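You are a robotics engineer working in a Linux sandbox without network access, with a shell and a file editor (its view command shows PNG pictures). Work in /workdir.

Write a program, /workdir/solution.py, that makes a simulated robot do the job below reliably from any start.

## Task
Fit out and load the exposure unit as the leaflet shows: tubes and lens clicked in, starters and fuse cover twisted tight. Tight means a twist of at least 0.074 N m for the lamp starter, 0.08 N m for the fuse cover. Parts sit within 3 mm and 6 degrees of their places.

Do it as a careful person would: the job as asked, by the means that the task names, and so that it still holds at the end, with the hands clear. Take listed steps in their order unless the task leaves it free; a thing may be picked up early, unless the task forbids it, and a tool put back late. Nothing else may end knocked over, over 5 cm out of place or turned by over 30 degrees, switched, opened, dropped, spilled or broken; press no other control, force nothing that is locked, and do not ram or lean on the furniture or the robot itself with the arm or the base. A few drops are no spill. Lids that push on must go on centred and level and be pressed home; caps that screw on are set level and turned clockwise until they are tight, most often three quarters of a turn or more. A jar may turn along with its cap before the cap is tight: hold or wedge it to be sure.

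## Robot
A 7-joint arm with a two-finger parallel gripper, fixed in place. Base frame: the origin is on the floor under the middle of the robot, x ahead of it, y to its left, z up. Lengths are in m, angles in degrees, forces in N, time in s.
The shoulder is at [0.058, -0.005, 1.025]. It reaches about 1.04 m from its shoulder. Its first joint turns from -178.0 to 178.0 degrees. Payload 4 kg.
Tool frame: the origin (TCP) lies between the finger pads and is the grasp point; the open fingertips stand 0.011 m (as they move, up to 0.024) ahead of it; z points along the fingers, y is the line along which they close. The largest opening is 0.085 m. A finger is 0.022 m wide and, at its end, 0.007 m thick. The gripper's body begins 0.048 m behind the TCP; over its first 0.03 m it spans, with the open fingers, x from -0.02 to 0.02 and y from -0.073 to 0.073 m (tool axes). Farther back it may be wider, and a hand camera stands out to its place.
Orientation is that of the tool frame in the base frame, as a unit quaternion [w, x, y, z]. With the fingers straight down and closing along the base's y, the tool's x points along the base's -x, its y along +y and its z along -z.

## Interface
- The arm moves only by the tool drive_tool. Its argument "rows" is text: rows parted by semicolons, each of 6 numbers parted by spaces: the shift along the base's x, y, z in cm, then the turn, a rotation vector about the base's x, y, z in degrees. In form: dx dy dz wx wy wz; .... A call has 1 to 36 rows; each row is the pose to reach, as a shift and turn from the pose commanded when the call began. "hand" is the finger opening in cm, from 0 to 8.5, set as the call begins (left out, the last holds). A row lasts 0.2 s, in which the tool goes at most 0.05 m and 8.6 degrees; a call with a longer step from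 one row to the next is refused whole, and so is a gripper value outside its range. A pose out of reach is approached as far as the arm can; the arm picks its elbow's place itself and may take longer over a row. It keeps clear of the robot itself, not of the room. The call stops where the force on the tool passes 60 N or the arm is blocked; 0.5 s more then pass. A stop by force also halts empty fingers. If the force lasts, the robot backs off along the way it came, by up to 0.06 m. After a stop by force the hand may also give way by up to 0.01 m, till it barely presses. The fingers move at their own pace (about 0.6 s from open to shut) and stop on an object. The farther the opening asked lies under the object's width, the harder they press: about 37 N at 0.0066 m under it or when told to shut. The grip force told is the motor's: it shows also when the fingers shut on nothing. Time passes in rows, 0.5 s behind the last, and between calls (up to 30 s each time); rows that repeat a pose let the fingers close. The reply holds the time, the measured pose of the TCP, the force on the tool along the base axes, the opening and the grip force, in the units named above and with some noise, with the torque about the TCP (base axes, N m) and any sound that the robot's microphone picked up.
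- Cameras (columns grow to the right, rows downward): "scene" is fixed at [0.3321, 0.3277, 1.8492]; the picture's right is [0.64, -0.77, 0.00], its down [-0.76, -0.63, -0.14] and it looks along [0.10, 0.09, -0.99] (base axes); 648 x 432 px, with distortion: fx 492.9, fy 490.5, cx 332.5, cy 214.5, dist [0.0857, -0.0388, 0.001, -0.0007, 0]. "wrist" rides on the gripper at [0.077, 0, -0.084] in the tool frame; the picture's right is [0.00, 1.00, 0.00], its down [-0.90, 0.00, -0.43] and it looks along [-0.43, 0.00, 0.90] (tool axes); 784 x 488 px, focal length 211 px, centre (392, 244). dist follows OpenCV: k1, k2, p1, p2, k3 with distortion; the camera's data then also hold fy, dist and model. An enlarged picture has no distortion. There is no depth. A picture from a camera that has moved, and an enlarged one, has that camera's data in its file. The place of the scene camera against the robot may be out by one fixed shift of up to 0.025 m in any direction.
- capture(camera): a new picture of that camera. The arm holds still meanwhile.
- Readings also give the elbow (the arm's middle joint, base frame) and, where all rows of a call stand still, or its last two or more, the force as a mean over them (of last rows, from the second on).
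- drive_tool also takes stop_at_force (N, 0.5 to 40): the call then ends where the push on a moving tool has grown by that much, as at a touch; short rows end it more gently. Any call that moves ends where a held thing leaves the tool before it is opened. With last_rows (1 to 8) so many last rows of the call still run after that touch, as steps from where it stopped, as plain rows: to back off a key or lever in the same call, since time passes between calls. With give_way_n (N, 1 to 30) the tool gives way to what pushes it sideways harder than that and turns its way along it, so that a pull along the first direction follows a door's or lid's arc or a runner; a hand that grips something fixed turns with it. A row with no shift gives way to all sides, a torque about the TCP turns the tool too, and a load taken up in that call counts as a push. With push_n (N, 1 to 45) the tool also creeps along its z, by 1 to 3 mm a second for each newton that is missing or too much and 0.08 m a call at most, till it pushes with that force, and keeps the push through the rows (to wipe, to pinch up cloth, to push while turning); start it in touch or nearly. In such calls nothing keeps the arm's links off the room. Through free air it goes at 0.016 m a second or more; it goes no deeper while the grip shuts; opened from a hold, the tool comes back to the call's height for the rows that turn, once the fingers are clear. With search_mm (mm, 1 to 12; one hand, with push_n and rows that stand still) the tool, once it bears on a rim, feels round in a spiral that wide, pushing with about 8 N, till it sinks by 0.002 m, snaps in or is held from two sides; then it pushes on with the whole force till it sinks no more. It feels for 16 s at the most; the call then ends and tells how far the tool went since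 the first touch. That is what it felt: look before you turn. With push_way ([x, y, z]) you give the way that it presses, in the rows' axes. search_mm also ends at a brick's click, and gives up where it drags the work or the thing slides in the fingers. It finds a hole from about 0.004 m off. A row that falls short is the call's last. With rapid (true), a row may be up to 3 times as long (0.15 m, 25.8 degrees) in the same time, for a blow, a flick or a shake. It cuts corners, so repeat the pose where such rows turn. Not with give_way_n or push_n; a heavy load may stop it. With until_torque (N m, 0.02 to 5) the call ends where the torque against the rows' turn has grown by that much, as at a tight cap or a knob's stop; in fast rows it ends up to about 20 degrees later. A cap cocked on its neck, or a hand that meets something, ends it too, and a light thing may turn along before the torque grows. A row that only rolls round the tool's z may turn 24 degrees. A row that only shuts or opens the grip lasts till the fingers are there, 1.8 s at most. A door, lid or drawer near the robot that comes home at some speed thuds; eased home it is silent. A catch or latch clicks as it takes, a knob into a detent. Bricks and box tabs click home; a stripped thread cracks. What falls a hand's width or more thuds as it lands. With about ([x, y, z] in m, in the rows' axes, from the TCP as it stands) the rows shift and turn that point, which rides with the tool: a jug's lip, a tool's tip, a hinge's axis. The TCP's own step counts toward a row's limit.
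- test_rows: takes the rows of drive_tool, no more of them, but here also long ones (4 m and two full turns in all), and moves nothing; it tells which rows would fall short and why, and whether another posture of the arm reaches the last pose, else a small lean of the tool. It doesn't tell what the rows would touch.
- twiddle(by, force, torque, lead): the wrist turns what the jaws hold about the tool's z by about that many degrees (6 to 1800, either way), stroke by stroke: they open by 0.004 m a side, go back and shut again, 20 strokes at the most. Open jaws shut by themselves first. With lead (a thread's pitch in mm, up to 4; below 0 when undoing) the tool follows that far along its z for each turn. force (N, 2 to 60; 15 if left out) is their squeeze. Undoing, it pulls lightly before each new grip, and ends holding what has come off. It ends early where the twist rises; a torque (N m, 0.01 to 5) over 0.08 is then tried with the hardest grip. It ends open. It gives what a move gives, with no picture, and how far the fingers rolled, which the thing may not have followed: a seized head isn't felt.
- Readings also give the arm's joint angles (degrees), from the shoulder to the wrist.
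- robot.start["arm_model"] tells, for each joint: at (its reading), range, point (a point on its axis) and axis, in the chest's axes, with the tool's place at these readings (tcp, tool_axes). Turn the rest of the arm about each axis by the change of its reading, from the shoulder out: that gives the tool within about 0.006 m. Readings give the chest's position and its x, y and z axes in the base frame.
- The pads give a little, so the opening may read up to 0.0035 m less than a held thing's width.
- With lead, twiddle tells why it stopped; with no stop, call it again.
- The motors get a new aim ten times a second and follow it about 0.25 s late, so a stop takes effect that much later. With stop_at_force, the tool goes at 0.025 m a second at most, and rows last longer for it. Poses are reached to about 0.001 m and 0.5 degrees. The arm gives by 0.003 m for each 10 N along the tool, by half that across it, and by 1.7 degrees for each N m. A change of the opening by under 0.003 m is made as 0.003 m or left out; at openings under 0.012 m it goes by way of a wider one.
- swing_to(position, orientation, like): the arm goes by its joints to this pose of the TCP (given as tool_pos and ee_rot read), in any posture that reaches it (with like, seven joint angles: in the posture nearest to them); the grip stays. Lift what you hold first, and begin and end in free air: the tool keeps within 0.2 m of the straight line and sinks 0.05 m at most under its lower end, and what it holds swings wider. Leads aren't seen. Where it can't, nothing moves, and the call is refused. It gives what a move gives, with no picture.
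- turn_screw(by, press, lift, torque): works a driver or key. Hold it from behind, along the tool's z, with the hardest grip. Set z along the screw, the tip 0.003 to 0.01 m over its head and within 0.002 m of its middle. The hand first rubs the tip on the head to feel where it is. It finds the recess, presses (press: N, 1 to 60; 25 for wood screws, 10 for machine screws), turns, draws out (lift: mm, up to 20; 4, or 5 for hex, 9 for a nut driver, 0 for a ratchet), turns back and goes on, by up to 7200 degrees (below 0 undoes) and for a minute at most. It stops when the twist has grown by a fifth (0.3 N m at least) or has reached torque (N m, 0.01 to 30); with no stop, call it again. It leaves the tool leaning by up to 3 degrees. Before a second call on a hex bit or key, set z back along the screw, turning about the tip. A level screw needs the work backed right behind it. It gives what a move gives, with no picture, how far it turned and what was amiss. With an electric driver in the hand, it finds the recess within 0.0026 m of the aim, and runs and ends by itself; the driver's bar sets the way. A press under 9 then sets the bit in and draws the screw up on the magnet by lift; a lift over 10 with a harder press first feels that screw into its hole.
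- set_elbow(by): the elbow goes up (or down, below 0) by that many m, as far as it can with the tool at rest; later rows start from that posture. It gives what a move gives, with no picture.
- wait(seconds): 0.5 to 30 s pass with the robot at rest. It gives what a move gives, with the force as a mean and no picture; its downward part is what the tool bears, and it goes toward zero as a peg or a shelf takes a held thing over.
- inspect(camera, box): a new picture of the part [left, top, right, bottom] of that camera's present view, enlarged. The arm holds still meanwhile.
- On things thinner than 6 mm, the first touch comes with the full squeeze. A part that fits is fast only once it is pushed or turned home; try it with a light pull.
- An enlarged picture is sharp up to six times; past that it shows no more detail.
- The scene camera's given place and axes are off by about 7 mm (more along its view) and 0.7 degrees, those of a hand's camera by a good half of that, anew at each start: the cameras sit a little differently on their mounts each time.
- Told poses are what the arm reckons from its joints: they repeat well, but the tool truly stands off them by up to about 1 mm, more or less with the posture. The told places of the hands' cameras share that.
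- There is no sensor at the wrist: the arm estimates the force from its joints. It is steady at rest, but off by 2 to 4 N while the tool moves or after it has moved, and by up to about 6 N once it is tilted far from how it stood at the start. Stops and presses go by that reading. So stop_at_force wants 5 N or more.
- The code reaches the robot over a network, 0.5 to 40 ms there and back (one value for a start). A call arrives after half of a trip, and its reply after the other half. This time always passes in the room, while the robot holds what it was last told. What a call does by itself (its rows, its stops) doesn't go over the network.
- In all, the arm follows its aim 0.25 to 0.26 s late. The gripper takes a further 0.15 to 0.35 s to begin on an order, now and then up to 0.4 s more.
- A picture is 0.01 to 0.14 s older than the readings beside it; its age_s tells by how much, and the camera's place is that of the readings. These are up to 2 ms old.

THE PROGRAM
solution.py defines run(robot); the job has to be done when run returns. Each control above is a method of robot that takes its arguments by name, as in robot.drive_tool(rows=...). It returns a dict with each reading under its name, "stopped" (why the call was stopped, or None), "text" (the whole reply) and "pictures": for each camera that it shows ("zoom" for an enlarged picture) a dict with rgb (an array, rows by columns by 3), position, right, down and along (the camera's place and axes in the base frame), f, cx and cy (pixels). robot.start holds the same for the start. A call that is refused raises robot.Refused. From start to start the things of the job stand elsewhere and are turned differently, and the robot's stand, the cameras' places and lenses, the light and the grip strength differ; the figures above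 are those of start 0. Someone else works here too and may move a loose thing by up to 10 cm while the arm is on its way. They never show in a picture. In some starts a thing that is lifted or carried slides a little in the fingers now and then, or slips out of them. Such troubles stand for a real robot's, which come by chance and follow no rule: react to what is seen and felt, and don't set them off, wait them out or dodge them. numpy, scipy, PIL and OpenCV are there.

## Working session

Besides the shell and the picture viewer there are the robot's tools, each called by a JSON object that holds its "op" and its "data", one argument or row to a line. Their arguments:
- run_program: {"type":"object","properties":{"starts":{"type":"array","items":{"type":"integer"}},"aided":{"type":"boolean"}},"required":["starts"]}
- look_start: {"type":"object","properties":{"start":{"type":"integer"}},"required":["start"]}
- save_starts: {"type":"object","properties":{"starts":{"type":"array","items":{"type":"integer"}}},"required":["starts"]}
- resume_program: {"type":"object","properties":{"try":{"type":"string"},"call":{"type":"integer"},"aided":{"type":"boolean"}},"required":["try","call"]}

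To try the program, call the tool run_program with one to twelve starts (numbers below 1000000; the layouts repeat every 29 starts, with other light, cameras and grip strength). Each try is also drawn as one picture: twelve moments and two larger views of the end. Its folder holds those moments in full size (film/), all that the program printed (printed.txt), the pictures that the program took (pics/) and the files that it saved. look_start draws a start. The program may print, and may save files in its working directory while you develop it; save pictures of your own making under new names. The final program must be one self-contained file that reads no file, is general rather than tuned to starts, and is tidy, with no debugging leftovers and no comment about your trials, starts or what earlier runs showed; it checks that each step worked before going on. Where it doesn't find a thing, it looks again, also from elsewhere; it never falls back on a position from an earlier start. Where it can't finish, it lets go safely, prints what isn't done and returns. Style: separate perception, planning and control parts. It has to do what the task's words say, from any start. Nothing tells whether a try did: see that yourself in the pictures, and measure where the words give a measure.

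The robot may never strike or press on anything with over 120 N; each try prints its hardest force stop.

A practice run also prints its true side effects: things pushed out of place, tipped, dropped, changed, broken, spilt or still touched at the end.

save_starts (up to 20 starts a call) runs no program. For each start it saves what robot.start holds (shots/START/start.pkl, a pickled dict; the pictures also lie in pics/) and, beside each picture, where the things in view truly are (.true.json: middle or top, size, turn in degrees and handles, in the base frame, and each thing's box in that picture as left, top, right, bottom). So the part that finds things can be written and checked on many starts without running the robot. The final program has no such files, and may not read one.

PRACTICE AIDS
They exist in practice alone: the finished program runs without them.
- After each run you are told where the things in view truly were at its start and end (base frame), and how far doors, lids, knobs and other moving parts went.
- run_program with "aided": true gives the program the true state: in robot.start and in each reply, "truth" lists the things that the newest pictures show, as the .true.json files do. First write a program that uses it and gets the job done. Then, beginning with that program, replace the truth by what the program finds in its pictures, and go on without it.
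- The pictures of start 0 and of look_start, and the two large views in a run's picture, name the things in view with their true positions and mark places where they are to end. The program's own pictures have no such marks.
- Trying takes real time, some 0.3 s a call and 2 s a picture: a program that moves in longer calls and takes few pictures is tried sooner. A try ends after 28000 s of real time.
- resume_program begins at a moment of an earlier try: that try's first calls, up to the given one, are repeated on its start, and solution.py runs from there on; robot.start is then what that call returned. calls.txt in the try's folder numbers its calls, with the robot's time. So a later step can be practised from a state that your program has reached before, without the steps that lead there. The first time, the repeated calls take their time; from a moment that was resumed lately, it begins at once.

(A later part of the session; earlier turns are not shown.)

```bash
cd /workdir; ls; wc -l src/*.py dev/*.py; ls runs | tail -20
```

```text
dev
pics
runs
shots
solution.py
src
start0
tmp
   254 src/a_geometry.py
   174 src/b_models.py
   478 src/c_perception.py
   426 src/d_planning.py
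   249 src/e_control.py
   203 src/f_handling.py
    48 dev/ba.py
     8 dev/build.py
    52 dev/dbg.py
    85 dev/ds.py
    29 dev/fake.py
    37 dev/fitdim.py
    57 dev/lib0.py
    67 dev/lib1.py
    31 dev/meas.py
    18 dev/p1.py
    23 dev/p2.py
    14 dev/p3.py
    20 dev/p4.py
    34 dev/p5.py
    36 dev/p6.py
    15 dev/p7.py
    10 dev/t1.py
    20 dev/t2.py
    26 dev/t3.py
    12 dev/t4.py
    24 dev/t5.py
    31 dev/t6.py
    10 dev/t7.py
    18 dev/t8.py
     7 dev/u1.py
    10 dev/u2.py
    28 dev/u3.py
    13 dev/u4.py
    19 dev/u5.py
    26 dev/u6.py
     6 dev/u7.py
     9 dev/v.py
     5 dev/x1.py
    11 dev/x2.py
  2643 total
011_start6
011_start7
011_start8
012_start8
013_start58
013_start59
013_start60
013_start61
013_start62
013_start63
013_start64
013_start65
013_start66
013_start67
013_start68
013_start69
014_start10
015_start10
015_start12
016_start10
```

```bash
cd /workdir; cat src/f_handling.py
```

```text
class Fitter(Scout):
    """Picks up the parts and fits them."""

    def pick(self, move):
        arm, thing, width = self.arm, move.thing, GRIPS[move.thing.kind].width
        tool = move.start @ move.grip
        self.travel(tool @ shift(-STAND_OFF * Z), widest_opening(tool, width, self.world.obstacles(thing)))
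        view = self.photograph(outline_of(thing.kind, thing.pose, 12))
        pose, score = follow_up(thing.kind, thing.pose, [view], self.world.blockers(thing))
        NOTE('stand-off', step_between(thing.pose, pose), score) #DBG
        if score < LIKELY:
            raise Setback(f'the {thing.kind.name} has moved')
        tool, thing.pose = pose @ inverse(thing.pose) @ tool, pose
        arm.slide(tool @ shift(-(STAND_OFF - 8) * Z))
        if arm.feel(tool) > 2.5:
            raise Setback(f'something is in the way to the {thing.kind.name}')
        arm.set_hand(0)
        if abs(arm.opening - width) > 3.5:
            raise Setback(f'the fingers did not close on the {thing.kind.name}')
        self.held, self.grip = thing, move.grip
        self.check_grip()

    def line_up(self, move, is_near):
        """Measures how the part sits in the fingers and where it has to go. Returns the part's goal."""
        world, thing = self.world, self.held
        points = [outline_of(thing.kind, pose, 14) for pose in (thing.pose, move.goal)]
        if move.seat and not is_near:
            points.append(apply(world.bench, grid([-110, 210], [-110, 110], [PANEL])))
        view = self.photograph(np.vstack(points))
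        pose, score = in_hand(thing.kind, thing.pose, self.arm.tool, [view], world.blockers(thing))
        NOTE('in hand', step_between(inverse(self.grip), inverse(self.arm.tool) @ pose), score, Thing(thing.kind, pose)) #DBG
        if score > LIKELY:
            thing.pose, self.grip = pose, inverse(pose) @ self.arm.tool
        elif is_near:
            raise Setback(f'the {thing.kind.name} sits askew in the fingers')
        if move.seat and not is_near:
            old = world.bench #DBG
            world.shift_bench(track_unit(world.bench, [view], world.parts()))
            NOTE('unit', step_between(old, world.bench)[[0, 1, 5]], support(UNIT, world.bench, [view], world.parts())[0]) #DBG
        target = seat_seen(move.seat, world, [view]) if move.seat else move.goal
        NOTE('seat', step_between(move.goal, target)[:3]) #DBG
        return nearest_likeness(thing.kind, target, thing.pose)

    def bring(self, move):
        """Carries the part to just over its goal. Returns the tool's pose for the part at the goal."""
        depth, goal = move.seat.depth if move.seat else 0, move.goal
        for is_near in (False, True):
            self.travel(shift(Z * (depth + HOVER + (0 if is_near else 25))) @ goal @ self.grip)
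            goal = self.line_up(move, is_near)
            if length(step_between(move.grip, self.grip)) > 5:
                move = Planner(self.world, self.held, self.grip).move_to(goal, move.seat)
                if move is None:
                    raise Setback(f'the {self.held.kind.name} has slid in the fingers')
                return self.bring(move)
        self.arm.slide(shift(Z * (depth + 4)) @ goal @ self.grip, 5)
        return goal @ self.grip

    def insert(self, seat, tool):
        """Lowers the part into its seat, feeling round for it if it catches on the rim."""
        arm, tool = self.arm, shift(Z * seat.slack) @ tool
        left = arm.feel(shift(-2 * Z) @ tool) - 2
        NOTE('felt', left, step_between(tool, arm.tool)) #DBG
        if left > seat.stroke + 2 and not seat.kind.square:
            arm.follow([arm.aim], push_n=8, push_way=[0, 0, -1], search_mm=3)
            tool = shift((place(arm.tool) - place(tool)) * [1, 1, 0]) @ tool
            left = arm.feel(shift(-2 * Z) @ tool) - 2
            NOTE('searched', left) #DBG
        self.check_grip()
        if left > seat.stroke + 2:
            raise Setback(f'the {seat.kind.name} does not go in')

    def press_home(self):
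        """Presses harder and harder, yielding to sideways forces, until the part clicks."""
        arm, unloaded = self.arm, self.arm.force
        for _ in range(16):
            arm.slide(shift((arm.force - unloaded) * [0.3, 0.3, 0] - 2.5 * Z) @ arm.aim, 1.5)
            if arm.heard or arm.stopped or arm.force[2] > HARDEST_PUSH:
                break
        clicked = bool(arm.heard)
        arm.slide(shift(place(arm.tool) - place(arm.aim)) @ arm.aim, 5)
        return clicked or bool(arm.heard)

    def tighten(self, seat):
        """Turns the part clockwise, stroke by stroke, until it resists with more than the torque asked for."""
        arm, width, turned = self.arm, GRIPS[seat.kind].width, 0
        obstacles, centre = self.world.obstacles(self.held), place(self.held.pose)
        for _ in range(14):
            ahead, back = twist_range(arm.aim, centre, width, obstacles)
            if ahead < min(seat.turn - turned + 30, ahead + back - 20):
                arm.set_hand(width + 8)
                arm.follow(twist(arm.aim, centre, -back, 0))
                arm.set_hand(0)
                ahead += back
            start = arm.tool
            arm.follow(twist(arm.aim, centre, ahead, seat.pitch), until_torque=seat.torque + 0.04)
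            turned += twisted_by(start, arm.tool, ahead)
            NOTE('turned', turned, ahead, back) #DBG
            self.check_grip()
            if arm.stopped and turned > 0.7 * seat.turn:
                return True
            if turned > seat.turn + 400:
                break
        return False

    def release(self):
        arm = self.arm
        if self.held:
            self.held.pose, self.held = arm.tool @ inverse(self.grip), None
        arm.set_hand(arm.opening + 9)
        arm.slide(eased(arm.aim @ shift(-STAND_OFF * Z)))

    def confirm(self, thing, seat):
        """Tells whether the part that was let go is seen in its seat; in doubt it takes a closer look."""
        view = self.photograph(outline_of(thing.kind, thing.pose, 14))
        pose, score = follow_up(thing.kind, nearest_likeness(thing.kind, self.world.bench @ seat.pose, thing.pose), [view],
                                self.world.blockers(thing))
        NOTE('confirm', Thing(thing.kind, pose, score), seat.miss(self.world.bench, pose)) #DBG
        if score > SURE - 0.1 and seat.miss(self.world.bench, pose) < 0.8:
            thing.pose = pose
        else:
            self.examine(thing)
        return seat.miss(self.world.bench, thing.pose) < 1

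    def choose(self, seat):
        """The part to take for a seat: one that is already there, else the handiest."""
        if not self.world.loose(seat.kind):
            self.search(seat.kind)
        things = self.world.loose(seat.kind)
        if not things:
            raise Setback(f'no {seat.kind.name} was found')
        nearest = min(things, key=lambda thing: seat.miss(self.world.bench, thing.pose))
        move = cheapest(Planner(self.world, thing).toward(seat) for thing in things)
        return move.thing if move and seat.miss(self.world.bench, nearest.pose) > 8 else nearest

    def handle(self, thing, seat):
        """Makes one move with a part: into its seat or to where it can be gripped better."""
        self.examine(thing)
        move = Planner(self.world, thing).toward(seat)
        NOTE(move) #DBG
        if move is None:
            raise Setback(f'there is no way to take the {thing.kind.name}')
        if seat.stroke and seat.miss(self.world.bench, thing.pose) < 1 + seat.stroke / 2.6:
            move.start = nearest_likeness(thing.kind, thing.pose, move.goal)
            self.pick(move)
        else:
            self.pick(move)
            tool = self.bring(move)
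            if move.seat is None:
                self.arm.feel(shift(-3 * Z) @ tool)
                return self.release()
            self.insert(seat, tool)
        is_fast = self.press_home() if seat.clicks else self.tighten(seat) if seat.torque else True
        self.release()
        thing.fitted = self.confirm(thing, seat) and is_fast

    def recover(self):
        """Puts down what the hand holds, gets clear and looks at the place of the trouble."""
        arm, trouble = self.arm, place(self.arm.tool)
        if self.held:
            arm.feel(shift(30 * Z) @ arm.aim, 10)
            move = Planner(self.world, self.held, self.grip).aside()
            if move:
                self.travel(shift(Z * 30) @ move.goal @ self.grip)
            arm.feel(shift(-Z * (45 if move else 250)) @ arm.aim)
        if arm.tool[2, 3] < self.world.bench[2, 3] + 130:
            self.release()
        self.survey_round(trouble)

    def fill(self, seat):
        """Tries until a part is fitted in the seat. Tells whether it is."""
        thing, troubled = None, False
        for _ in range(12):
            try:
                if troubled:
                    self.recover()
                troubled = False
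                thing = thing if thing in self.world.things else self.choose(seat)
                self.handle(thing, seat)
                if thing.fitted:
                    return True
            except Setback as setback:
                NOTE('SETBACK', setback) #DBG
                troubled, self.trouble = True, setback
        return False

    def park(self):
        self.arm.slide(eased(shift(Z * max(self.world.bench[2, 3] + 280 - self.arm.aim[2, 3], 0)) @ self.arm.aim), 25)


def run(robot):
    fitter = Fitter(robot)
    _S['w'] = fitter #DBG
    fitter.find_bench()
    fitter.calibrate()
    fitter.survey(WORK_AREA)
    for seat in SEATS:
        NOTE('SEAT', seat.kind.name, SEATS.index(seat)) #DBG
        if not fitter.fill(seat):
            print('Not done:', seat.kind.name)
            break
    fitter.park()
```

```bash
cd /workdir; cat src/e_control.py
```

```text
# =====================================================================================
# Control
# =====================================================================================

WORK_AREA = ((-560, 660), (-250, 135))
TOUCH, HARDEST_PUSH = 6, 47


class Setback(Exception):
    """Something did not go as planned; the step can be tried again."""


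class Arm:
    """The robot's arm and hand, in mm. aim is the pose last commanded, tool the pose last measured."""

    def __init__(self, robot):
        self.robot = robot
        self.read(robot.start)

    def read(self, reply):
        self.tool = shift(np.array(reply['tool_pos']) * 1000)
        self.tool[:3, :3] = Rotation.from_quat(np.roll(reply['ee_rot'], -1)).as_matrix()
        self.aim, self.joints, self.opening = self.tool, reply['joint angles'], reply['gripper_width'] * 1000
        self.force, self.torque = np.array(reply['wrist_force']), np.array(reply['wrist_torque'])
        self.stopped, self.heard = reply['stopped'], str(reply.get('heard') or '')
        LOG(self, reply) #DBG

    def follow(self, poses, opening=None, **options):
        """Drives through the poses. Tells whether it came to their end."""
        if opening is not None:
            options['hand'] = float(np.clip(opening / 10, 0, 8.5))
        for first in range(0, len(poses), 36):
            batch = poses[first:first + 36]
            steps = [step_between(self.aim, pose) * np.repeat([0.1, 1], 3) for pose in batch]
            reply = self.robot.drive_tool(rows='; '.join(' '.join(f'{v:.3f}' for v in step) for step in steps), **options)
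            self.read(reply)
            if self.stopped or 'out of reach' in reply['text']:
                return False
            self.aim = batch[-1]
        return True

    def slide(self, goal, pace=10, **options):
        return self.follow(straight(self.aim, goal, pace, 0.8 * min(pace, 10)), **options)

    def set_hand(self, opening):
        self.follow([self.aim], opening)

    def miss(self, goal):
        step = step_between(self.tool, goal)
        return max(length(step[:3]), length(step[3:]) * 1.5)

    def settle_at(self, goal):
        """Takes out what is left of the way to a pose in free air."""
        for _ in range(2):
            if 1.5 < self.miss(goal) < 25:
                self.slide(goal)
        return self.miss(goal) < 3

    def swing(self, goal):
        """Goes by the joints, into the posture that the planner reckons with."""
        self.read(self.robot.swing_to(position=(place(goal) / 1000).tolist(), like=posture(goal)[1].tolist(),
                                      orientation=np.roll(Rotation.from_matrix(goal[:3, :3]).as_quat(), 1).tolist()))

    def raise_elbow(self):
        self.read(self.robot.set_elbow(by=0.3))

    def feel(self, goal, force=TOUCH):
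        """Goes slowly toward a pose until something holds the tool up. Returns how far it still is."""
        way, start = normed(place(goal) - place(self.tool)), self.force
        for _ in range(5):
            before = self.tool
            if self.slide(goal, 3, stop_at_force=force) or (place(self.tool) - place(before)) @ way < 1.5:
                break
            if (place(goal) - place(self.tool)) @ way < 1 or length(self.force - start) > 2 * force:
                break
        return (place(goal) - place(self.tool)) @ way


class Carrier:
    """Takes the hand, and what it holds, about the bench."""

    def __init__(self, robot):
        self.robot, self.arm, self.world = robot, Arm(robot), None
        self.held = self.grip = None

    def cloud(self, opening=None):
        """Points on the hand and on what it holds."""
        clouds = [hand_cloud(width) for width in {self.arm.opening, opening or self.arm.opening}]
        if self.held:
            clouds += [solid.shell(9) for solid in moved(self.held.kind.shape.solids, inverse(self.grip))]
        return np.vstack(clouds)

    def travel(self, goal, opening=None):
        arm = self.arm
        for again in (False, True):
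            is_far = length((place(goal) - place(arm.tool))[:2]) > 50
            obstacles = self.world.obstacles(self.held) + [self.world.canopy] * bool(is_far)
            arm.follow(route(arm.aim, arm.joints[6], goal, self.cloud(opening), obstacles, 28 if self.held else 42), opening)
            stopped = arm.stopped
            self.check_grip()
            if stopped:
                raise Setback(f'the arm was stopped on its way ({stopped})')
            if arm.settle_at(goal):
                return
            if not again:
                self.change_posture(goal)
        raise Setback('the arm does not get there')

    def change_posture(self, goal):
        """Swings by the joints to high above a pose."""
        level = self.world.bench[2, 3] + 290
        self.arm.slide(eased(shift(Z * max(level - self.arm.aim[2, 3], 0)) @ self.arm.aim), 25)
        try:
            self.arm.swing(eased(shift(Z * max(level - goal[2, 3], 0)) @ goal))
        except self.robot.Refused:
            self.arm.raise_elbow()

    def check_grip(self):
        if self.held:
            self.held.pose = self.arm.tool @ inverse(self.grip)
            if self.arm.opening < GRIPS[self.held.kind].width - 4.5:
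                self.world.forget(self.held)
                self.held = None
                raise Setback('the part has slipped out of the fingers')


class Scout(Carrier):
    """Takes the wrist camera about and keeps what is known of the world up to date."""

    def __init__(self, robot):
        super().__init__(robot)
        self.wide = View.of(robot.start['pictures']['wrist'])
        self.rig = inverse(self.arm.tool) @ self.wide.camera
        self.mount, self.tint = np.eye(4), np.zeros(3)

    def photograph(self, points):
        """An enlarged wrist picture that takes in the points."""
        self.wide.camera = self.arm.tool @ self.rig @ self.mount
        full = np.array(self.wide.rgb.shape[1::-1])
        pixels = np.clip(self.wide.project(points), 0, full)
        size = full * np.clip((np.ptp(pixels, axis=0) / full).max(), 1 / 6, 0.99)
        corner = np.clip((pixels.min(0) + pixels.max(0) - size) / 2, 0, full - size - 0.01)
        reply = self.robot.inspect(camera='wrist', box=[*corner.tolist(), *(corner + size).tolist()])
        hand = moved(finger_solids(self.arm.opening) + HAND_BODY[:2], self.arm.tool)
        SHOT(self, reply) #DBG
        return View.of(reply['pictures']['zoom'], self.mount, [solid.grown(1) for solid in hand], self.tint)

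    def look(self, target, eye, points, facing=None):
        """Takes the camera to about an eye point and photographs the points round a target. Returns a list of views."""
        tool = viewpoint(target, eye, self.rig @ self.mount, self.arm.tool, self.world.obstacles() + [self.world.canopy],
                         self.cloud(85), facing)
        if tool is None:
            return []
        self.travel(tool, 85)
        if abs(self.arm.joints[2]) > 35:
            self.arm.raise_elbow()
        return [self.photograph(points)]

    def find_bench(self):
        """Finds the unit roughly in the scene picture, then makes sure of it with the wrist camera."""
        picture = self.robot.start['pictures']['scene']
        self.arm.raise_elbow()
        for turn in (40, -80, 120):
            bench = rough_bench([View.of(picture)], Z * (SHOULDER[2] - 275), 1000, np.arange(0, 360, 4), 10)
            self.world = World(bench)
            middle, corners = apply(bench, [50, -40, 20]), apply(bench, grid([-330, 430], [-220, 130], [0]))
            views = [view for x in (-60, 160) for view in self.look(middle, apply(bench, [x, -160, 400]), corners)]
            self.world.bench, fit = sight_bench(bench, views) if views else (bench, 0)
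            NOTE('bench', self.world.bench, fit) #DBG
            if fit > 0.38:
                return
            self.arm.slide(shift(30 * Z) @ spin(Z * turn, SHOULDER) @ self.arm.aim, 40)
            picture = self.robot.capture(camera='scene')['pictures']['scene']
        raise Setback('the exposure unit was not found')

    def calibrate(self):
        """Looks at the unit from all round, for its exact pose, the camera's mount and the light's colour."""
        bench, views = self.world.bench, []
        target, corners = apply(bench, [55, 0, PANEL]), apply(bench, grid([-120, 222], [-120, 120], [0, PANEL]))
        outward = heading(target - SHOULDER)
        for side, slope, roll in ((0, 12, -110), (-60, 32, -100), (0, 40, 0), (0, 12, 0), (60, 32, 100), (0, 12, 110)):
            eye = target + 270 * (spin(Z * (outward + side)) @ spin(Y * -slope))[:3, 2]
            views += self.look(target, eye, corners, outward + roll)
        self.world.bench, mount = calibration(bench, views)
        for view in views:
            view.camera = view.camera @ mount
        self.mount, self.tint = self.mount @ mount, tint_of(views, self.world.bench)
        NOTE('calibrated', self.world.bench, step_between(np.eye(4), mount), [support(UNIT, self.world.bench, [view])[0] for view in views]) #DBG

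    def scan(self, region, height):
        """Pictures that cover a region of the bench."""
        bench, views = self.world.bench, []
        half = np.array([0.56, 0.5]) * height
        xs, ys = (spaced(min(low + h, (low + high) / 2), max(high - h, (low + high) / 2), 2 * h + 10)
                  for (low, high), h in zip(region, half * [0.7, 0.65]))
        xs = xs[::-1] if apply(inverse(bench), place(self.arm.tool))[0] > xs.mean() else xs
        for y in ys:
            for x in xs:
                corners = apply(bench, grid(x + half[0] * np.r_[-1, 1], y + half[1] * np.r_[-1, 1], [0, 30]))
                views += self.look(apply(bench, [x, y, 0]), apply(bench, [x, y - 40, height]), corners, heading(bench[:3, 1]))
            xs = xs[::-1]
        return views

    def survey(self, region, height=290, anywhere=False):
        """Looks over a region and renews what is known of the loose parts in it."""
        world, views = self.world, self.scan(region, height)
        for thing in world.loose():
            near = best_views(views, place(thing.pose), world.blockers(thing))
            if near and inside(region, world.local(place(thing.pose))):
                thing.pose, thing.score = pin_down(thing.kind, world.bench, thing.pose, near, world.blockers(thing))
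                if thing.score < SURE:
                    world.forget(thing)
        for kind in KINDS:
            if world.missing(kind):
                world.things += detect(kind, world.missing(kind), world.bench, views, world.fixtures,
                                       world.things + world.phantoms(kind), region, anywhere)
        NOTE('survey', self) #DBG

    def survey_round(self, point):
        region = [(max(at - 170, low), min(at + 170, high)) for at, (low, high) in zip(self.world.local(point), WORK_AREA)]
        self.survey(region, anywhere=True)

    def search(self, kind):
        """Looks for a part where one was last seen, then everywhere, then everywhere from nearer."""
        world = self.world
        for point in [place(thing.pose) for thing in world.forgotten if thing.kind is kind][-1:]:
            self.survey_round(point)
        for height, anywhere in ((290, False), (215, True)):
            if not world.loose(kind):
                self.survey(WORK_AREA, height, anywhere)

    def examine(self, thing):
        """Looks closely at a thing from three sides and corrects its pose."""
        world, kind, centre = self.world, thing.kind, place(thing.pose)
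        distance, size, views = 175 + kind.shape.radius, kind.shape.radius + 25, []
        for side in (0, 120, -120):
            eye = centre + distance * (spin(Z * (heading(centre - SHOULDER) + side)) @ spin(Y * -24))[:3, 2]
            views += self.look(centre, eye, ball(centre, size), heading(centre - SHOULDER))
        region = [(at - size, at + size) for at in world.local(centre)[:2]]
        found = detect(kind, 1, world.bench, views, world.fixtures, world.others(thing), region, True)
        found.append(Thing(kind, *pin_down(kind, world.bench, thing.pose, views, world.blockers(thing))))
        best = max(found, key=lambda each: each.score)
        NOTE('examined', thing, found) #DBG
        if best.score < LIKELY + 0.05:
            world.forget(thing, doubted=True)
            raise Setback(f'the {kind.name} is not where it was seen')
        thing.pose, thing.score = best.pose, best.score
```

```bash
cd /workdir; cat src/a_geometry.py src/b_models.py
```

```text
"""Fits out and loads the UV exposure unit.

Lengths are in mm and angles in degrees; poses are 4 x 4 matrices in the robot's base frame.
The file has five parts: geometry, models, perception, planning and control.
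"""
import cv2
import numpy as np
from scipy.spatial.transform import Rotation

# =====================================================================================
# Geometry
# =====================================================================================

X, Y, Z = np.eye(3)


def shift(*vector):
    T = np.eye(4)
    T[:3, 3] = np.ravel(vector)
    return T


def spin(vector, about=(0, 0, 0)):
    """Turn by a rotation vector about a point."""
    T = np.eye(4)
    T[:3, :3] = Rotation.from_rotvec(np.radians(vector)).as_matrix()
    T[:3, 3] = about - T[:3, :3] @ about
    return T


def frame(x, y, z, origin):
    T = shift(origin)
    T[:3, :3] = Rotation.from_matrix(np.column_stack([x, y, z])).as_matrix()
    return T


def inverse(T):
    return np.linalg.inv(T)


def apply(T, points):
    return np.asarray(points) @ T[:3, :3].T + T[:3, 3]


def place(T):
    return T[:3, 3]


def dot(a, b):
    return np.einsum('...i,...i', a, b)


def length(vectors):
    return np.sqrt(dot(vectors, vectors))


def normed(vectors):
    return vectors / np.maximum(length(vectors), 1e-9)[..., None]


def heading(vector):
    return np.degrees(np.arctan2(vector[1], vector[0]))


def angle(a, b):
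    return np.degrees(np.arccos(np.clip(normed(a) @ normed(b), -1, 1)))


def wrapped(degrees, period=360):
    return (degrees + period / 2) % period - period / 2


def step_between(A, B):
    """Shift and rotation vector that lead from pose A to pose B."""
    turn = Rotation.from_matrix(B[:3, :3] @ A[:3, :3].T).as_rotvec()
    return np.r_[place(B) - place(A), np.degrees(turn)]


def stepped(T, step):
    return shift(step[:3]) @ spin(step[3:], place(T)) @ T


def aligning(a, b, about):
    """Shortest turn about a point that takes direction a to direction b."""
    return spin(normed(np.cross(a, b)) * angle(a, b), about)


def grid(*axes):
    return np.stack(np.meshgrid(*axes, indexing='ij'), -1).reshape(-1, len(axes))


def spaced(low, high, spacing):
    return np.linspace(low, high, int(np.ceil((high - low) / spacing - 1e-9)) + 1)


def ball(centre, radius):
    """Some points on a sphere."""
    return centre + radius * normed(grid(*[[-1, 0, 1]] * 3))


def inside(region, point):
    return all(low <= value <= high for (low, high), value in zip(region, point))


class Solid:
    """A box or an upright cylinder, for collisions and for what hides what."""

    def __init__(self, pose, half, is_round=False):
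        self.pose, self.half, self.is_round = pose, np.array(half, float), is_round

    @staticmethod
    def box(x, y, z):
        low, high = np.sort([x, y, z]).T
        return Solid(shift((low + high) / 2), (high - low) / 2)

    @staticmethod
    def post(radius, z, at=(0, 0)):
        return Solid(shift(*at, np.mean(z)), (radius, radius, (z[1] - z[0]) / 2), True)

    def moved(self, T):
        return Solid(T @ self.pose, self.half, self.is_round)

    def grown(self, margin):
        return Solid(self.pose, np.maximum(self.half + margin, 0.01), self.is_round)

    def local(self, points):
        return (points - place(self.pose)) @ self.pose[:3, :3]

    def distance(self, points):
        """Signed distance of points from the surface."""
        p = np.abs(self.local(points))
        x, y, z = p[..., 0] - self.half[0], p[..., 1] - self.half[1], p[..., 2] - self.half[2]
        if self.is_round:
            x, y = np.hypot(p[..., 0], p[..., 1]) - self.half[0], -1e3
        outside = np.sqrt(np.maximum(x, 0) ** 2 + np.maximum(y, 0) ** 2 + np.maximum(z, 0) ** 2)
        return outside + np.minimum(np.maximum(np.maximum(x, y), z), 0)

    def shell(self, spacing):
        """Points spread over the surface."""
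        if self.is_round:
            rim = spaced(0, 2 * np.pi, spacing / self.half[0])[1:]
            r, a, z = np.vstack([grid(self.half[:1], rim, spaced(-self.half[2], self.half[2], spacing)),
                                 grid(spaced(0, self.half[0], spacing)[:-1], rim[::2], self.half[2] * np.r_[-1, 1])]).T
            points = np.column_stack([r * np.cos(a), r * np.sin(a), z])
        else:
            points = grid(*(spaced(-h, h, spacing) for h in self.half))
            points = points[(np.abs(points) > self.half - 1e-6).any(1)]
        return apply(self.pose, points)


def moved(solids, T):
    return [solid.moved(T) for solid in solids]


def hidden(eye, points, solids):
    """Which of the points (one row each) have a solid between them and the eye."""
    if not (len(solids) and len(points)):
        return np.zeros(len(points), bool)
    poses, half = np.array([s.pose for s in solids]), np.array([s.half for s in solids])
    rays, centres = points - eye, poses[:, :3, 3] - eye
    distance = length(centres)
    near_ray = centres @ normed(rays).T > np.sqrt(np.maximum(distance ** 2 - length(half) ** 2, 0))[:, None]
    which, ray = np.nonzero(near_ray | (distance < length(half))[:, None])
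    start = -np.einsum('si,sij->sj', centres, poses[:, :3, :3])[which]
    way, half = np.einsum('ni,nij->nj', rays[ray], poses[which, :3, :3]) + 1e-9, half[which]
    ends = (-half - start) / way, (half - start) / way
    first, last = np.minimum(*ends).max(1), np.maximum(*ends).min(1)
    a, b = (way[:, :2] ** 2).sum(1), (way[:, :2] * start[:, :2]).sum(1)
    root = np.sqrt(np.maximum(b * b - a * ((start[:, :2] ** 2).sum(1) - half[:, 0] ** 2), 0))
    is_round = np.array([s.is_round for s in solids])[which]
    first = np.where(is_round, np.maximum(first, (-b - root) / a), first)
    last = np.where(is_round, np.minimum(last, (root - b) / a), last)
    return np.bincount(ray[(first < np.minimum(last - 1e-9, 1)) & (last > 0)], minlength=len(points)) > 0


def gap(points, solids):
    """Smallest distance between the points (last axis but one) and the solids."""
    result = np.full(points.shape[:-2], 1e3)
    for solid in solids:
        result = np.minimum(result, solid.distance(points).min(-1))
    return result


def sweep(profile, sides=48, at=(0, 0), stretch=(0, 0), spacing=2.0):
    """Samples a surface made by sweeping a profile round the z axis.

    A profile row is (half width, z, paint of the band up to the next row); it runs up the outside.
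    Four sides give a box, widened by stretch. Returns edge rows (point, tangent times length,
    the two face normals, whether it shows between two visible faces) and patches (point, normal,
    area, paint).
    """
    around = (np.arange(sides) - 0.5) * 2 * np.pi / sides
    corner = np.column_stack([np.cos(around), np.sin(around)]) / (np.cos(np.pi / 4) if sides == 4 else 1)
    rings = [np.column_stack([corner * (np.array(stretch) + row[0]) + at, np.full(sides, row[1])]) for row in profile]
    facing = np.column_stack([np.cos(around + np.pi / sides), np.sin(around + np.pi / sides)])
    normals = [normed(np.column_stack([facing * (b[1] - a[1]), np.full(sides, a[0] - b[0])]))
               for a, b in zip(profile, profile[1:])]
    edges, patches = [], []

    def add_edge(a, b, one, other, marked):
        count = max(1, round(length(b - a) / spacing))
        edges.extend(np.r_[a + (b - a) * (k + 0.5) / count, (b - a) / count, one, other, marked] for k in range(count))

    for k, normal in enumerate(normals):
        low, high = rings[k], rings[k + 1]
        low_next, high_next = np.roll(low, -1, 0), np.roll(high, -1, 0)
        for i in range(sides):
            if k > 0:
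                marked = profile[k][2] != profile[k - 1][2] or normal[i] @ normals[k - 1][i] < 0.5
                add_edge(low[i], low_next[i], normal[i], normals[k - 1][i], marked)
            for index, ring, ring_next in ((0, low, low_next), (-1, high, high_next)):
                if k == index % len(normals) and profile[index][0] > 0 and profile[index][2] != ANY:
                    add_edge(ring[i], ring_next[i], normal[i], normal[i], True)
            if abs(normal[i, 2]) < 0.9 and profile[k][2] != ANY:
                add_edge(low[i], high[i], normal[i], normal[i - 1], normal[i] @ normal[i - 1] < 0.5)
            rows = max(1, round(length(high[i] - low[i]) / spacing))
            for s in (np.arange(rows) + 0.5) / rows:
                a, b = low[i] + s * (high[i] - low[i]), low_next[i] + s * (high_next[i] - low_next[i])
                count = max(1, round(length(b - a) / spacing))
                area = length(b - a) / count * length(high[i] - low[i]) / rows
                patches.extend(np.r_[a + (b - a) * (j + 0.5) / count, normal[i], area, profile[k][2]]
                               for j in range(count))
    return np.array(edges), np.array(patches)


class Shape:
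    """How a rigid thing looks (swept surfaces) and the room that it takes (solids)."""

    def __init__(self, surfaces, solids):
        self.edges, patches = (np.vstack(rows) for rows in zip(*surfaces))
        self.solids, self.radius = solids, length(self.edges[:, :3]).max()
        self.cores = [solid.grown(-1.2) for solid in solids] if len(solids) > 1 else []
        self.levels = [(self.edges[:, :3] * self.edges[:, k:k + 3]).sum(1) for k in (6, 9)]
        patches = patches[patches[:, 7] != ANY]
        self.patches = patches[np.random.default_rng(0).choice(len(patches), 500, p=patches[:, 6] / patches[:, 6].sum())]
        self.patches[:, 6] = patches[:, 6].sum() / 500

    def outline(self, pose, eye):
        """Points and tangents of the edges that show from the eye."""
        eye, e = apply(inverse(pose), eye), self.edges
        one, other = (e[:, k:k + 3] @ eye > level for k, level in zip((6, 9), self.levels))
        e = e[(one != other) | (one & (e[:, 12] > 0))]
        e = e[~hidden(eye, e[:, :3], self.cores)]
        return apply(pose, e[:, :3]), e[:, 3:6] @ pose[:3, :3].T

    def skin(self, pose, eye):
        """Points, apparent areas and paints of the patches that show from the eye."""
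        eye, p = apply(inverse(pose), eye), self.patches
        facing = (normed(eye - p[:, :3]) * p[:, 3:6]).sum(1)
        keep = facing > 0.15
        keep[keep] = ~hidden(eye, p[keep, :3], self.cores)
        return apply(pose, p[keep, :3]), (facing * p[:, 6])[keep], p[keep, 7].astype(int)


# =====================================================================================
# Models. The bench frame has its origin in the middle of the lamp well, level with the board's top;
# x runs toward the control panel and y toward the leaflet.
# =====================================================================================

ANY, CREAM, GREEN, VIOLET, RED, PINK, BROWN, WOOD, DARK, IRON, METAL, WHITE, CHINA, BLUE, PLY, BAIZE = range(16)

# Each paint's log red/green, log blue/green and log brightness in white light, then their spreads.
PAINTS = np.array([[0, 0, 0, 1, 1, 2], [0.05, -0.135, 0.3, 0.035, 0.04, 0.4],
                   [-0.5, -0.41, -0.55, 0.2, 0.12, 0.45], [0.07, 0.25, 0.2, 0.05, 0.07, 0.5],
                   [1.1, -0.08, -0.4, 0.45, 0.16, 0.6], [0.8, 0.39, -0.25, 0.2, 0.13, 0.5],
                   [0.25, -0.22, -0.46, 0.05, 0.06, 0.35], [0.27, -0.43, -0.2, 0.08, 0.08, 0.5],
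                   [0.02, -0.02, -0.7, 0.05, 0.07, 0.45], [-0.02, 0.05, -0.4, 0.04, 0.055, 0.45],
                   [0.05, -0.09, -0.1, 0.07, 0.11, 0.7], [0.01, -0.02, 0.35, 0.04, 0.055, 0.4],
                   [0.05, -0.1, 0.2, 0.05, 0.07, 0.45], [-0.1, 0.14, -0.6, 0.04, 0.05, 0.45],
                   [0.13, -0.22, 0, 0.035, 0.04, 0.6], [-0.11, -0.07, -0.1, 0.03, 0.035, 0.6]], np.float32)

SOCKETS = [(181, 75), (131, 75), (181, 25), (131, 25)]
POST, STUB, HOLDER = (136, -50), (185, -75), (-153.5, -120.4)
CLIP_ROWS = [60, -60, 20, -20]
TABLE, WELL, PANEL = -12, 7, 48
BOARD_X, BOARD_Y = (-398.5, 501.5), (-210, 120)


def square_frame(outer, inner, z):
    return [Solid.box(*sides, z) for s in (-1, 1)
            for sides in [((-outer, outer), (s * inner, s * outer)), ((s * inner, s * outer), (-outer, outer))]]


def unit_shape():
    body = sweep([(104, 2.5, BLUE), (104, PANEL, BLUE), (60, PANEL, ANY)], 4, (51, 0), (51, 0), 4)
    surfaces = [[rows[(rows[:, 0] > 108) | (rows[:, 2] < 40)] for rows in body],
                sweep([(104, PANEL, ANY), (104, 52, BLUE), (101.3, 54.4, BLUE), (100, 54.4, BLUE), (98.2, 52, BLUE),
                       (98.2, PANEL, BLUE), (90, PANEL, BLUE), (90, WELL, METAL), (0, WELL, METAL)], 4, spacing=4),
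                sweep([(9, PANEL, DARK), (9, 72.2, DARK), (5.25, 72.2, DARK)], 32, POST),
                sweep([(5.5, PANEL, WHITE), (5.5, 55.2, WHITE), (0, 55.2, WHITE)], 24, STUB)]
    surfaces += [sweep([(15, PANEL, DARK), (15, 56.2, DARK), (11.25, 56.2, DARK)], 32, at) for at in SOCKETS]
    solids = square_frame(104, 90, (0, PANEL)) + square_frame(104, 98, (PANEL - 4, 54.4))
    solids += [Solid.box((100, 206), (-104, 104), (0, PANEL)), Solid.box((-95, 95), (-95, 95), (0, WELL)),
               Solid.post(9, (40, 72.2), POST), Solid.post(5.5, (40, 57), STUB)]
    solids += [Solid.post(15, (40, 56.2), at) for at in SOCKETS]
    solids += [Solid.box((side * 56, side * 77), (-73, 73), (0, 28)) for side in (-1, 1)]
    solids += [Solid.box((side * 69, side * 77), (-73, 73), (0, 36)) for side in (-1, 1)]
    return Shape(surfaces, solids)


def board_shape():
    middle, half = np.mean([BOARD_X, BOARD_Y], 1), np.ptp([BOARD_X, BOARD_Y], axis=1) / 2
    surfaces = [sweep([(100, TABLE, PLY), (100, 0, PLY), (0, 0, PLY)], 4, middle, half - 100, 10),
                sweep([(11, 0, WOOD), (11, 14, WOOD), (5.7, 14, WOOD)], 32, HOLDER)]
    solids = [Solid.box(BOARD_X, BOARD_Y, (TABLE - 5, 0)), Solid.post(11, (-5, 14), HOLDER)]
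    solids += [Solid.box((x - 4.5, x + 4.5), (y + side * 8, y + side * 14), (-5, 12))
               for x in (-88, 22, 82, 192) for y in (-140, -187) for side in (-1, 1)]
    return Shape(surfaces, solids)


UNIT, BOARD = unit_shape(), board_shape()
TABLE_TOP = Solid.box((-600, 900), (-265, 700), (-60, TABLE))
KEEP_OUT = [Solid(shift(65, 122, 0) @ spin(-29 * X) @ shift(0, 50, 150), (270, 50, 170)),
            Solid.box((620, 900), (-265, 700), (-60, 70))]


class Kind:
    """A sort of loose part. Its z axis points up when it is fitted; a tube's runs along the tube.

    keys: the paints that give it away. levels: the heights over the ground at which they show.
    perch: how far over the ground it rests.
    """

    def __init__(self, name, count, keys, levels, profile, sides=48, extra=(), solids=None, perch=0.0):
        self.name, self.count, self.keys, self.levels, self.perch = name, count, keys, levels, perch
        self.square = sides == 4
        self.radius, self.half = max(row[0] for row in profile), -min(row[1] for row in profile)
        self.shape = Shape([sweep(profile, sides, spacing=4 if self.half > 20 or self.square else 1.5), *extra],
                           solids or [Solid.post(self.radius, (-self.half, self.half))])


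def tray(outer, inner, half, floor):
    return square_frame(outer, inner, (-half, half)) + [Solid.box((-outer, outer), (-outer, outer), (-half, floor))]


TUBE = Kind('lamp tube', 4, [VIOLET], [14],
            [(0, -67.7, METAL), (7.9, -67.7, METAL), (7.9, -55.7, VIOLET), (7.9, 55.7, METAL), (7.9, 67.7, METAL),
             (0, 67.7, METAL)])
STARTER = Kind('lamp starter', 4, [GREEN, GREEN, CREAM], [14, 30],
               [(0, -17, CREAM), (9.5, -17, CREAM), (10.7, -15.7, CREAM), (10.7, 3.1, GREEN), (10.7, 9.9, CREAM),
                (10.7, 15.9, CREAM), (9.6, 17, CREAM), (0, 17, CREAM)])
FUSE = Kind('fuse', 1, [WHITE], [7, 22, 37],
            [(0, -19, WHITE), (4.2, -19, METAL), (5.1, -18, METAL), (5.1, -10.1, CHINA), (5.1, 10.1, METAL),
             (5.1, 18, METAL), (4.2, 19, WHITE), (0, 19, WHITE)], 32)
LENS = Kind('pilot lens', 1, [RED], [14],
            [(0, -10, RED), (10.5, -10, RED), (10.5, 2, RED), (9, 7, RED), (0, 10, RED)])
COVER = Kind('fuse cover', 1, [DARK], [20],
             [(9.7, -15, DARK), (13.9, -15, DARK), (13.9, 13, ANY), (12.1, 15, DARK), (0, 15, DARK)], 12)
GLASS = Kind('glass top', 1, [WHITE], [25],
             [(83, -8.5, ANY), (97, -8.5, WHITE), (97, 8.5, WHITE), (83, 8.5, WHITE), (83, -7, WHITE)], 4,
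             [sweep([(21, -5.5, DARK), (0, -5.5, DARK)], 32)], tray(97, 83, 8.5, -5.3), perch=7.7)
SCREEN = Kind('coated screen', 1, [PINK], [2],
              [(0, -13, WOOD), (80, -13, WOOD), (80, 13, WOOD), (62, 13, WOOD), (62, -10.5, PINK), (0, -10.5, PINK)], 4,
              solids=tray(80, 62, 13, -11))
PAD = Kind('pressure pad', 1, [BROWN], [28],
           [(0, -37, DARK), (58.7, -37, DARK), (58.7, -15.7, BROWN), (59, -9.2, BROWN), (0, -9.2, BROWN)], 4,
           [sweep([(7, -9.2, ANY), (7, -9, METAL), (7, 34.8, METAL), (0, 37.5, METAL)], 24)],
           [Solid.box((-59, 59), (-59, 59), (-37, -9.2)), Solid.post(7, (-20, 37))])
RING = Kind('ring weight', 2, [IRON], [14], [(7.85, -8, IRON), (26, -8, IRON), (26, 8, IRON), (7.85, 8, IRON)])
KINDS = [GLASS, SCREEN, PAD, TUBE, RING, STARTER, LENS, COVER, FUSE]
REVERSIBLE = (TUBE, FUSE, RING)


def resting_turns(kind):
    """The ways in which a part may lie about, as turns in the bench frame."""
    def round_about(tilts, count, span=360):
        return [spin(Z * a) @ spin(Y * tilt) for tilt in tilts for a in np.arange(count) * span / count]

    if kind.square:
        level = round_about([0], 18, 90)
        return level + ([T @ spin(way * 10) for T in level[::2] for way in (X, -X, Y, -Y)] if kind is PAD else [])
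    if kind is TUBE:
        return round_about([90], 45, 180)
    if kind is RING:
        return [np.eye(4)] + round_about([22], 8) + round_about([90], 8, 180)
    if kind is FUSE:
        return [np.eye(4)] + round_about([90], 12, 180) + round_about([68], 12)
    return round_about([0] if kind is LENS else [0, 180], 1) + round_about([90], 24) + round_about([65, 115], 12)


def ground(points):
    """Height of the broad surface under points of the bench frame."""
    x, y = points[..., 0], points[..., 1]
    on_board = (x > BOARD_X[0]) & (x < BOARD_X[1]) & (y > BOARD_Y[0]) & (y < BOARD_Y[1])
    on_unit = (np.abs(x - 51) < 155) & (np.abs(y) < 104)
    in_well = (np.abs(x) < 90) & (np.abs(y) < 90)
    return np.where(in_well, WELL, np.where(on_unit, PANEL, np.where(on_board, 0, TABLE)))


class Thing:
    """A loose part, and where it is believed to be."""

    def __init__(self, kind, pose, score=1.0):
        self.kind, self.pose, self.score, self.fitted = kind, pose, score, False

    @property
    def solids(self):
        return moved(self.kind.shape.solids, self.pose)


def finger_lead(opening):
    """How much farther the finger tips stand out than when the hand is wide open."""
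    return np.sqrt(57.5 ** 2 - (37 - (85 - opening) / 2) ** 2) - 44


def link(a, b, half_width, half_thickness):
    """A bar in the hand's y-z plane from a to b."""
    a, b = np.r_[0, a], np.r_[0, b]
    along = normed(b - a)
    return Solid(frame(X, np.cross(along, X), along, (a + b) / 2), (half_width, half_thickness, length(b - a) / 2))


def finger_solids(opening):
    half, lead, solids = opening / 2, finger_lead(opening), []
    for s in (-1, 1):
        solids += [Solid.box((-11, 11), (s * half, s * (half + 7)), (lead - 26.5, lead + 11)),
                   link((s * (half + 9), lead + 3), (s * (half + 13), lead - 28), 7, 4),
                   link((s * (half + 10), lead - 31), (s * (half + 31), lead - 38), 13.5, 8),
                   link((s * (half + 7), lead - 40), (s * 13, -78), 19.5, 6),
                   link((s * (half + 26), lead - 38), (s * (61 - (85 - opening) * 0.1), -87 + (85 - opening) * 0.26), 13.5, 6)]
    return solids


HAND_BODY = [Solid.box((-37.5, 37.5), (-43, 43), (-150, -65)), Solid.box((-14, 14), (-68, 68), (-96, -66)),
             Solid.box((-62, -35), (-30, 30), (-145, -98)), Solid.box((35, 80), (-46, 46), (-170, -135)),
             Solid.box((62, 102), (-23, 23), (-135, -76)), Solid.post(47, (-350, -150))]
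```

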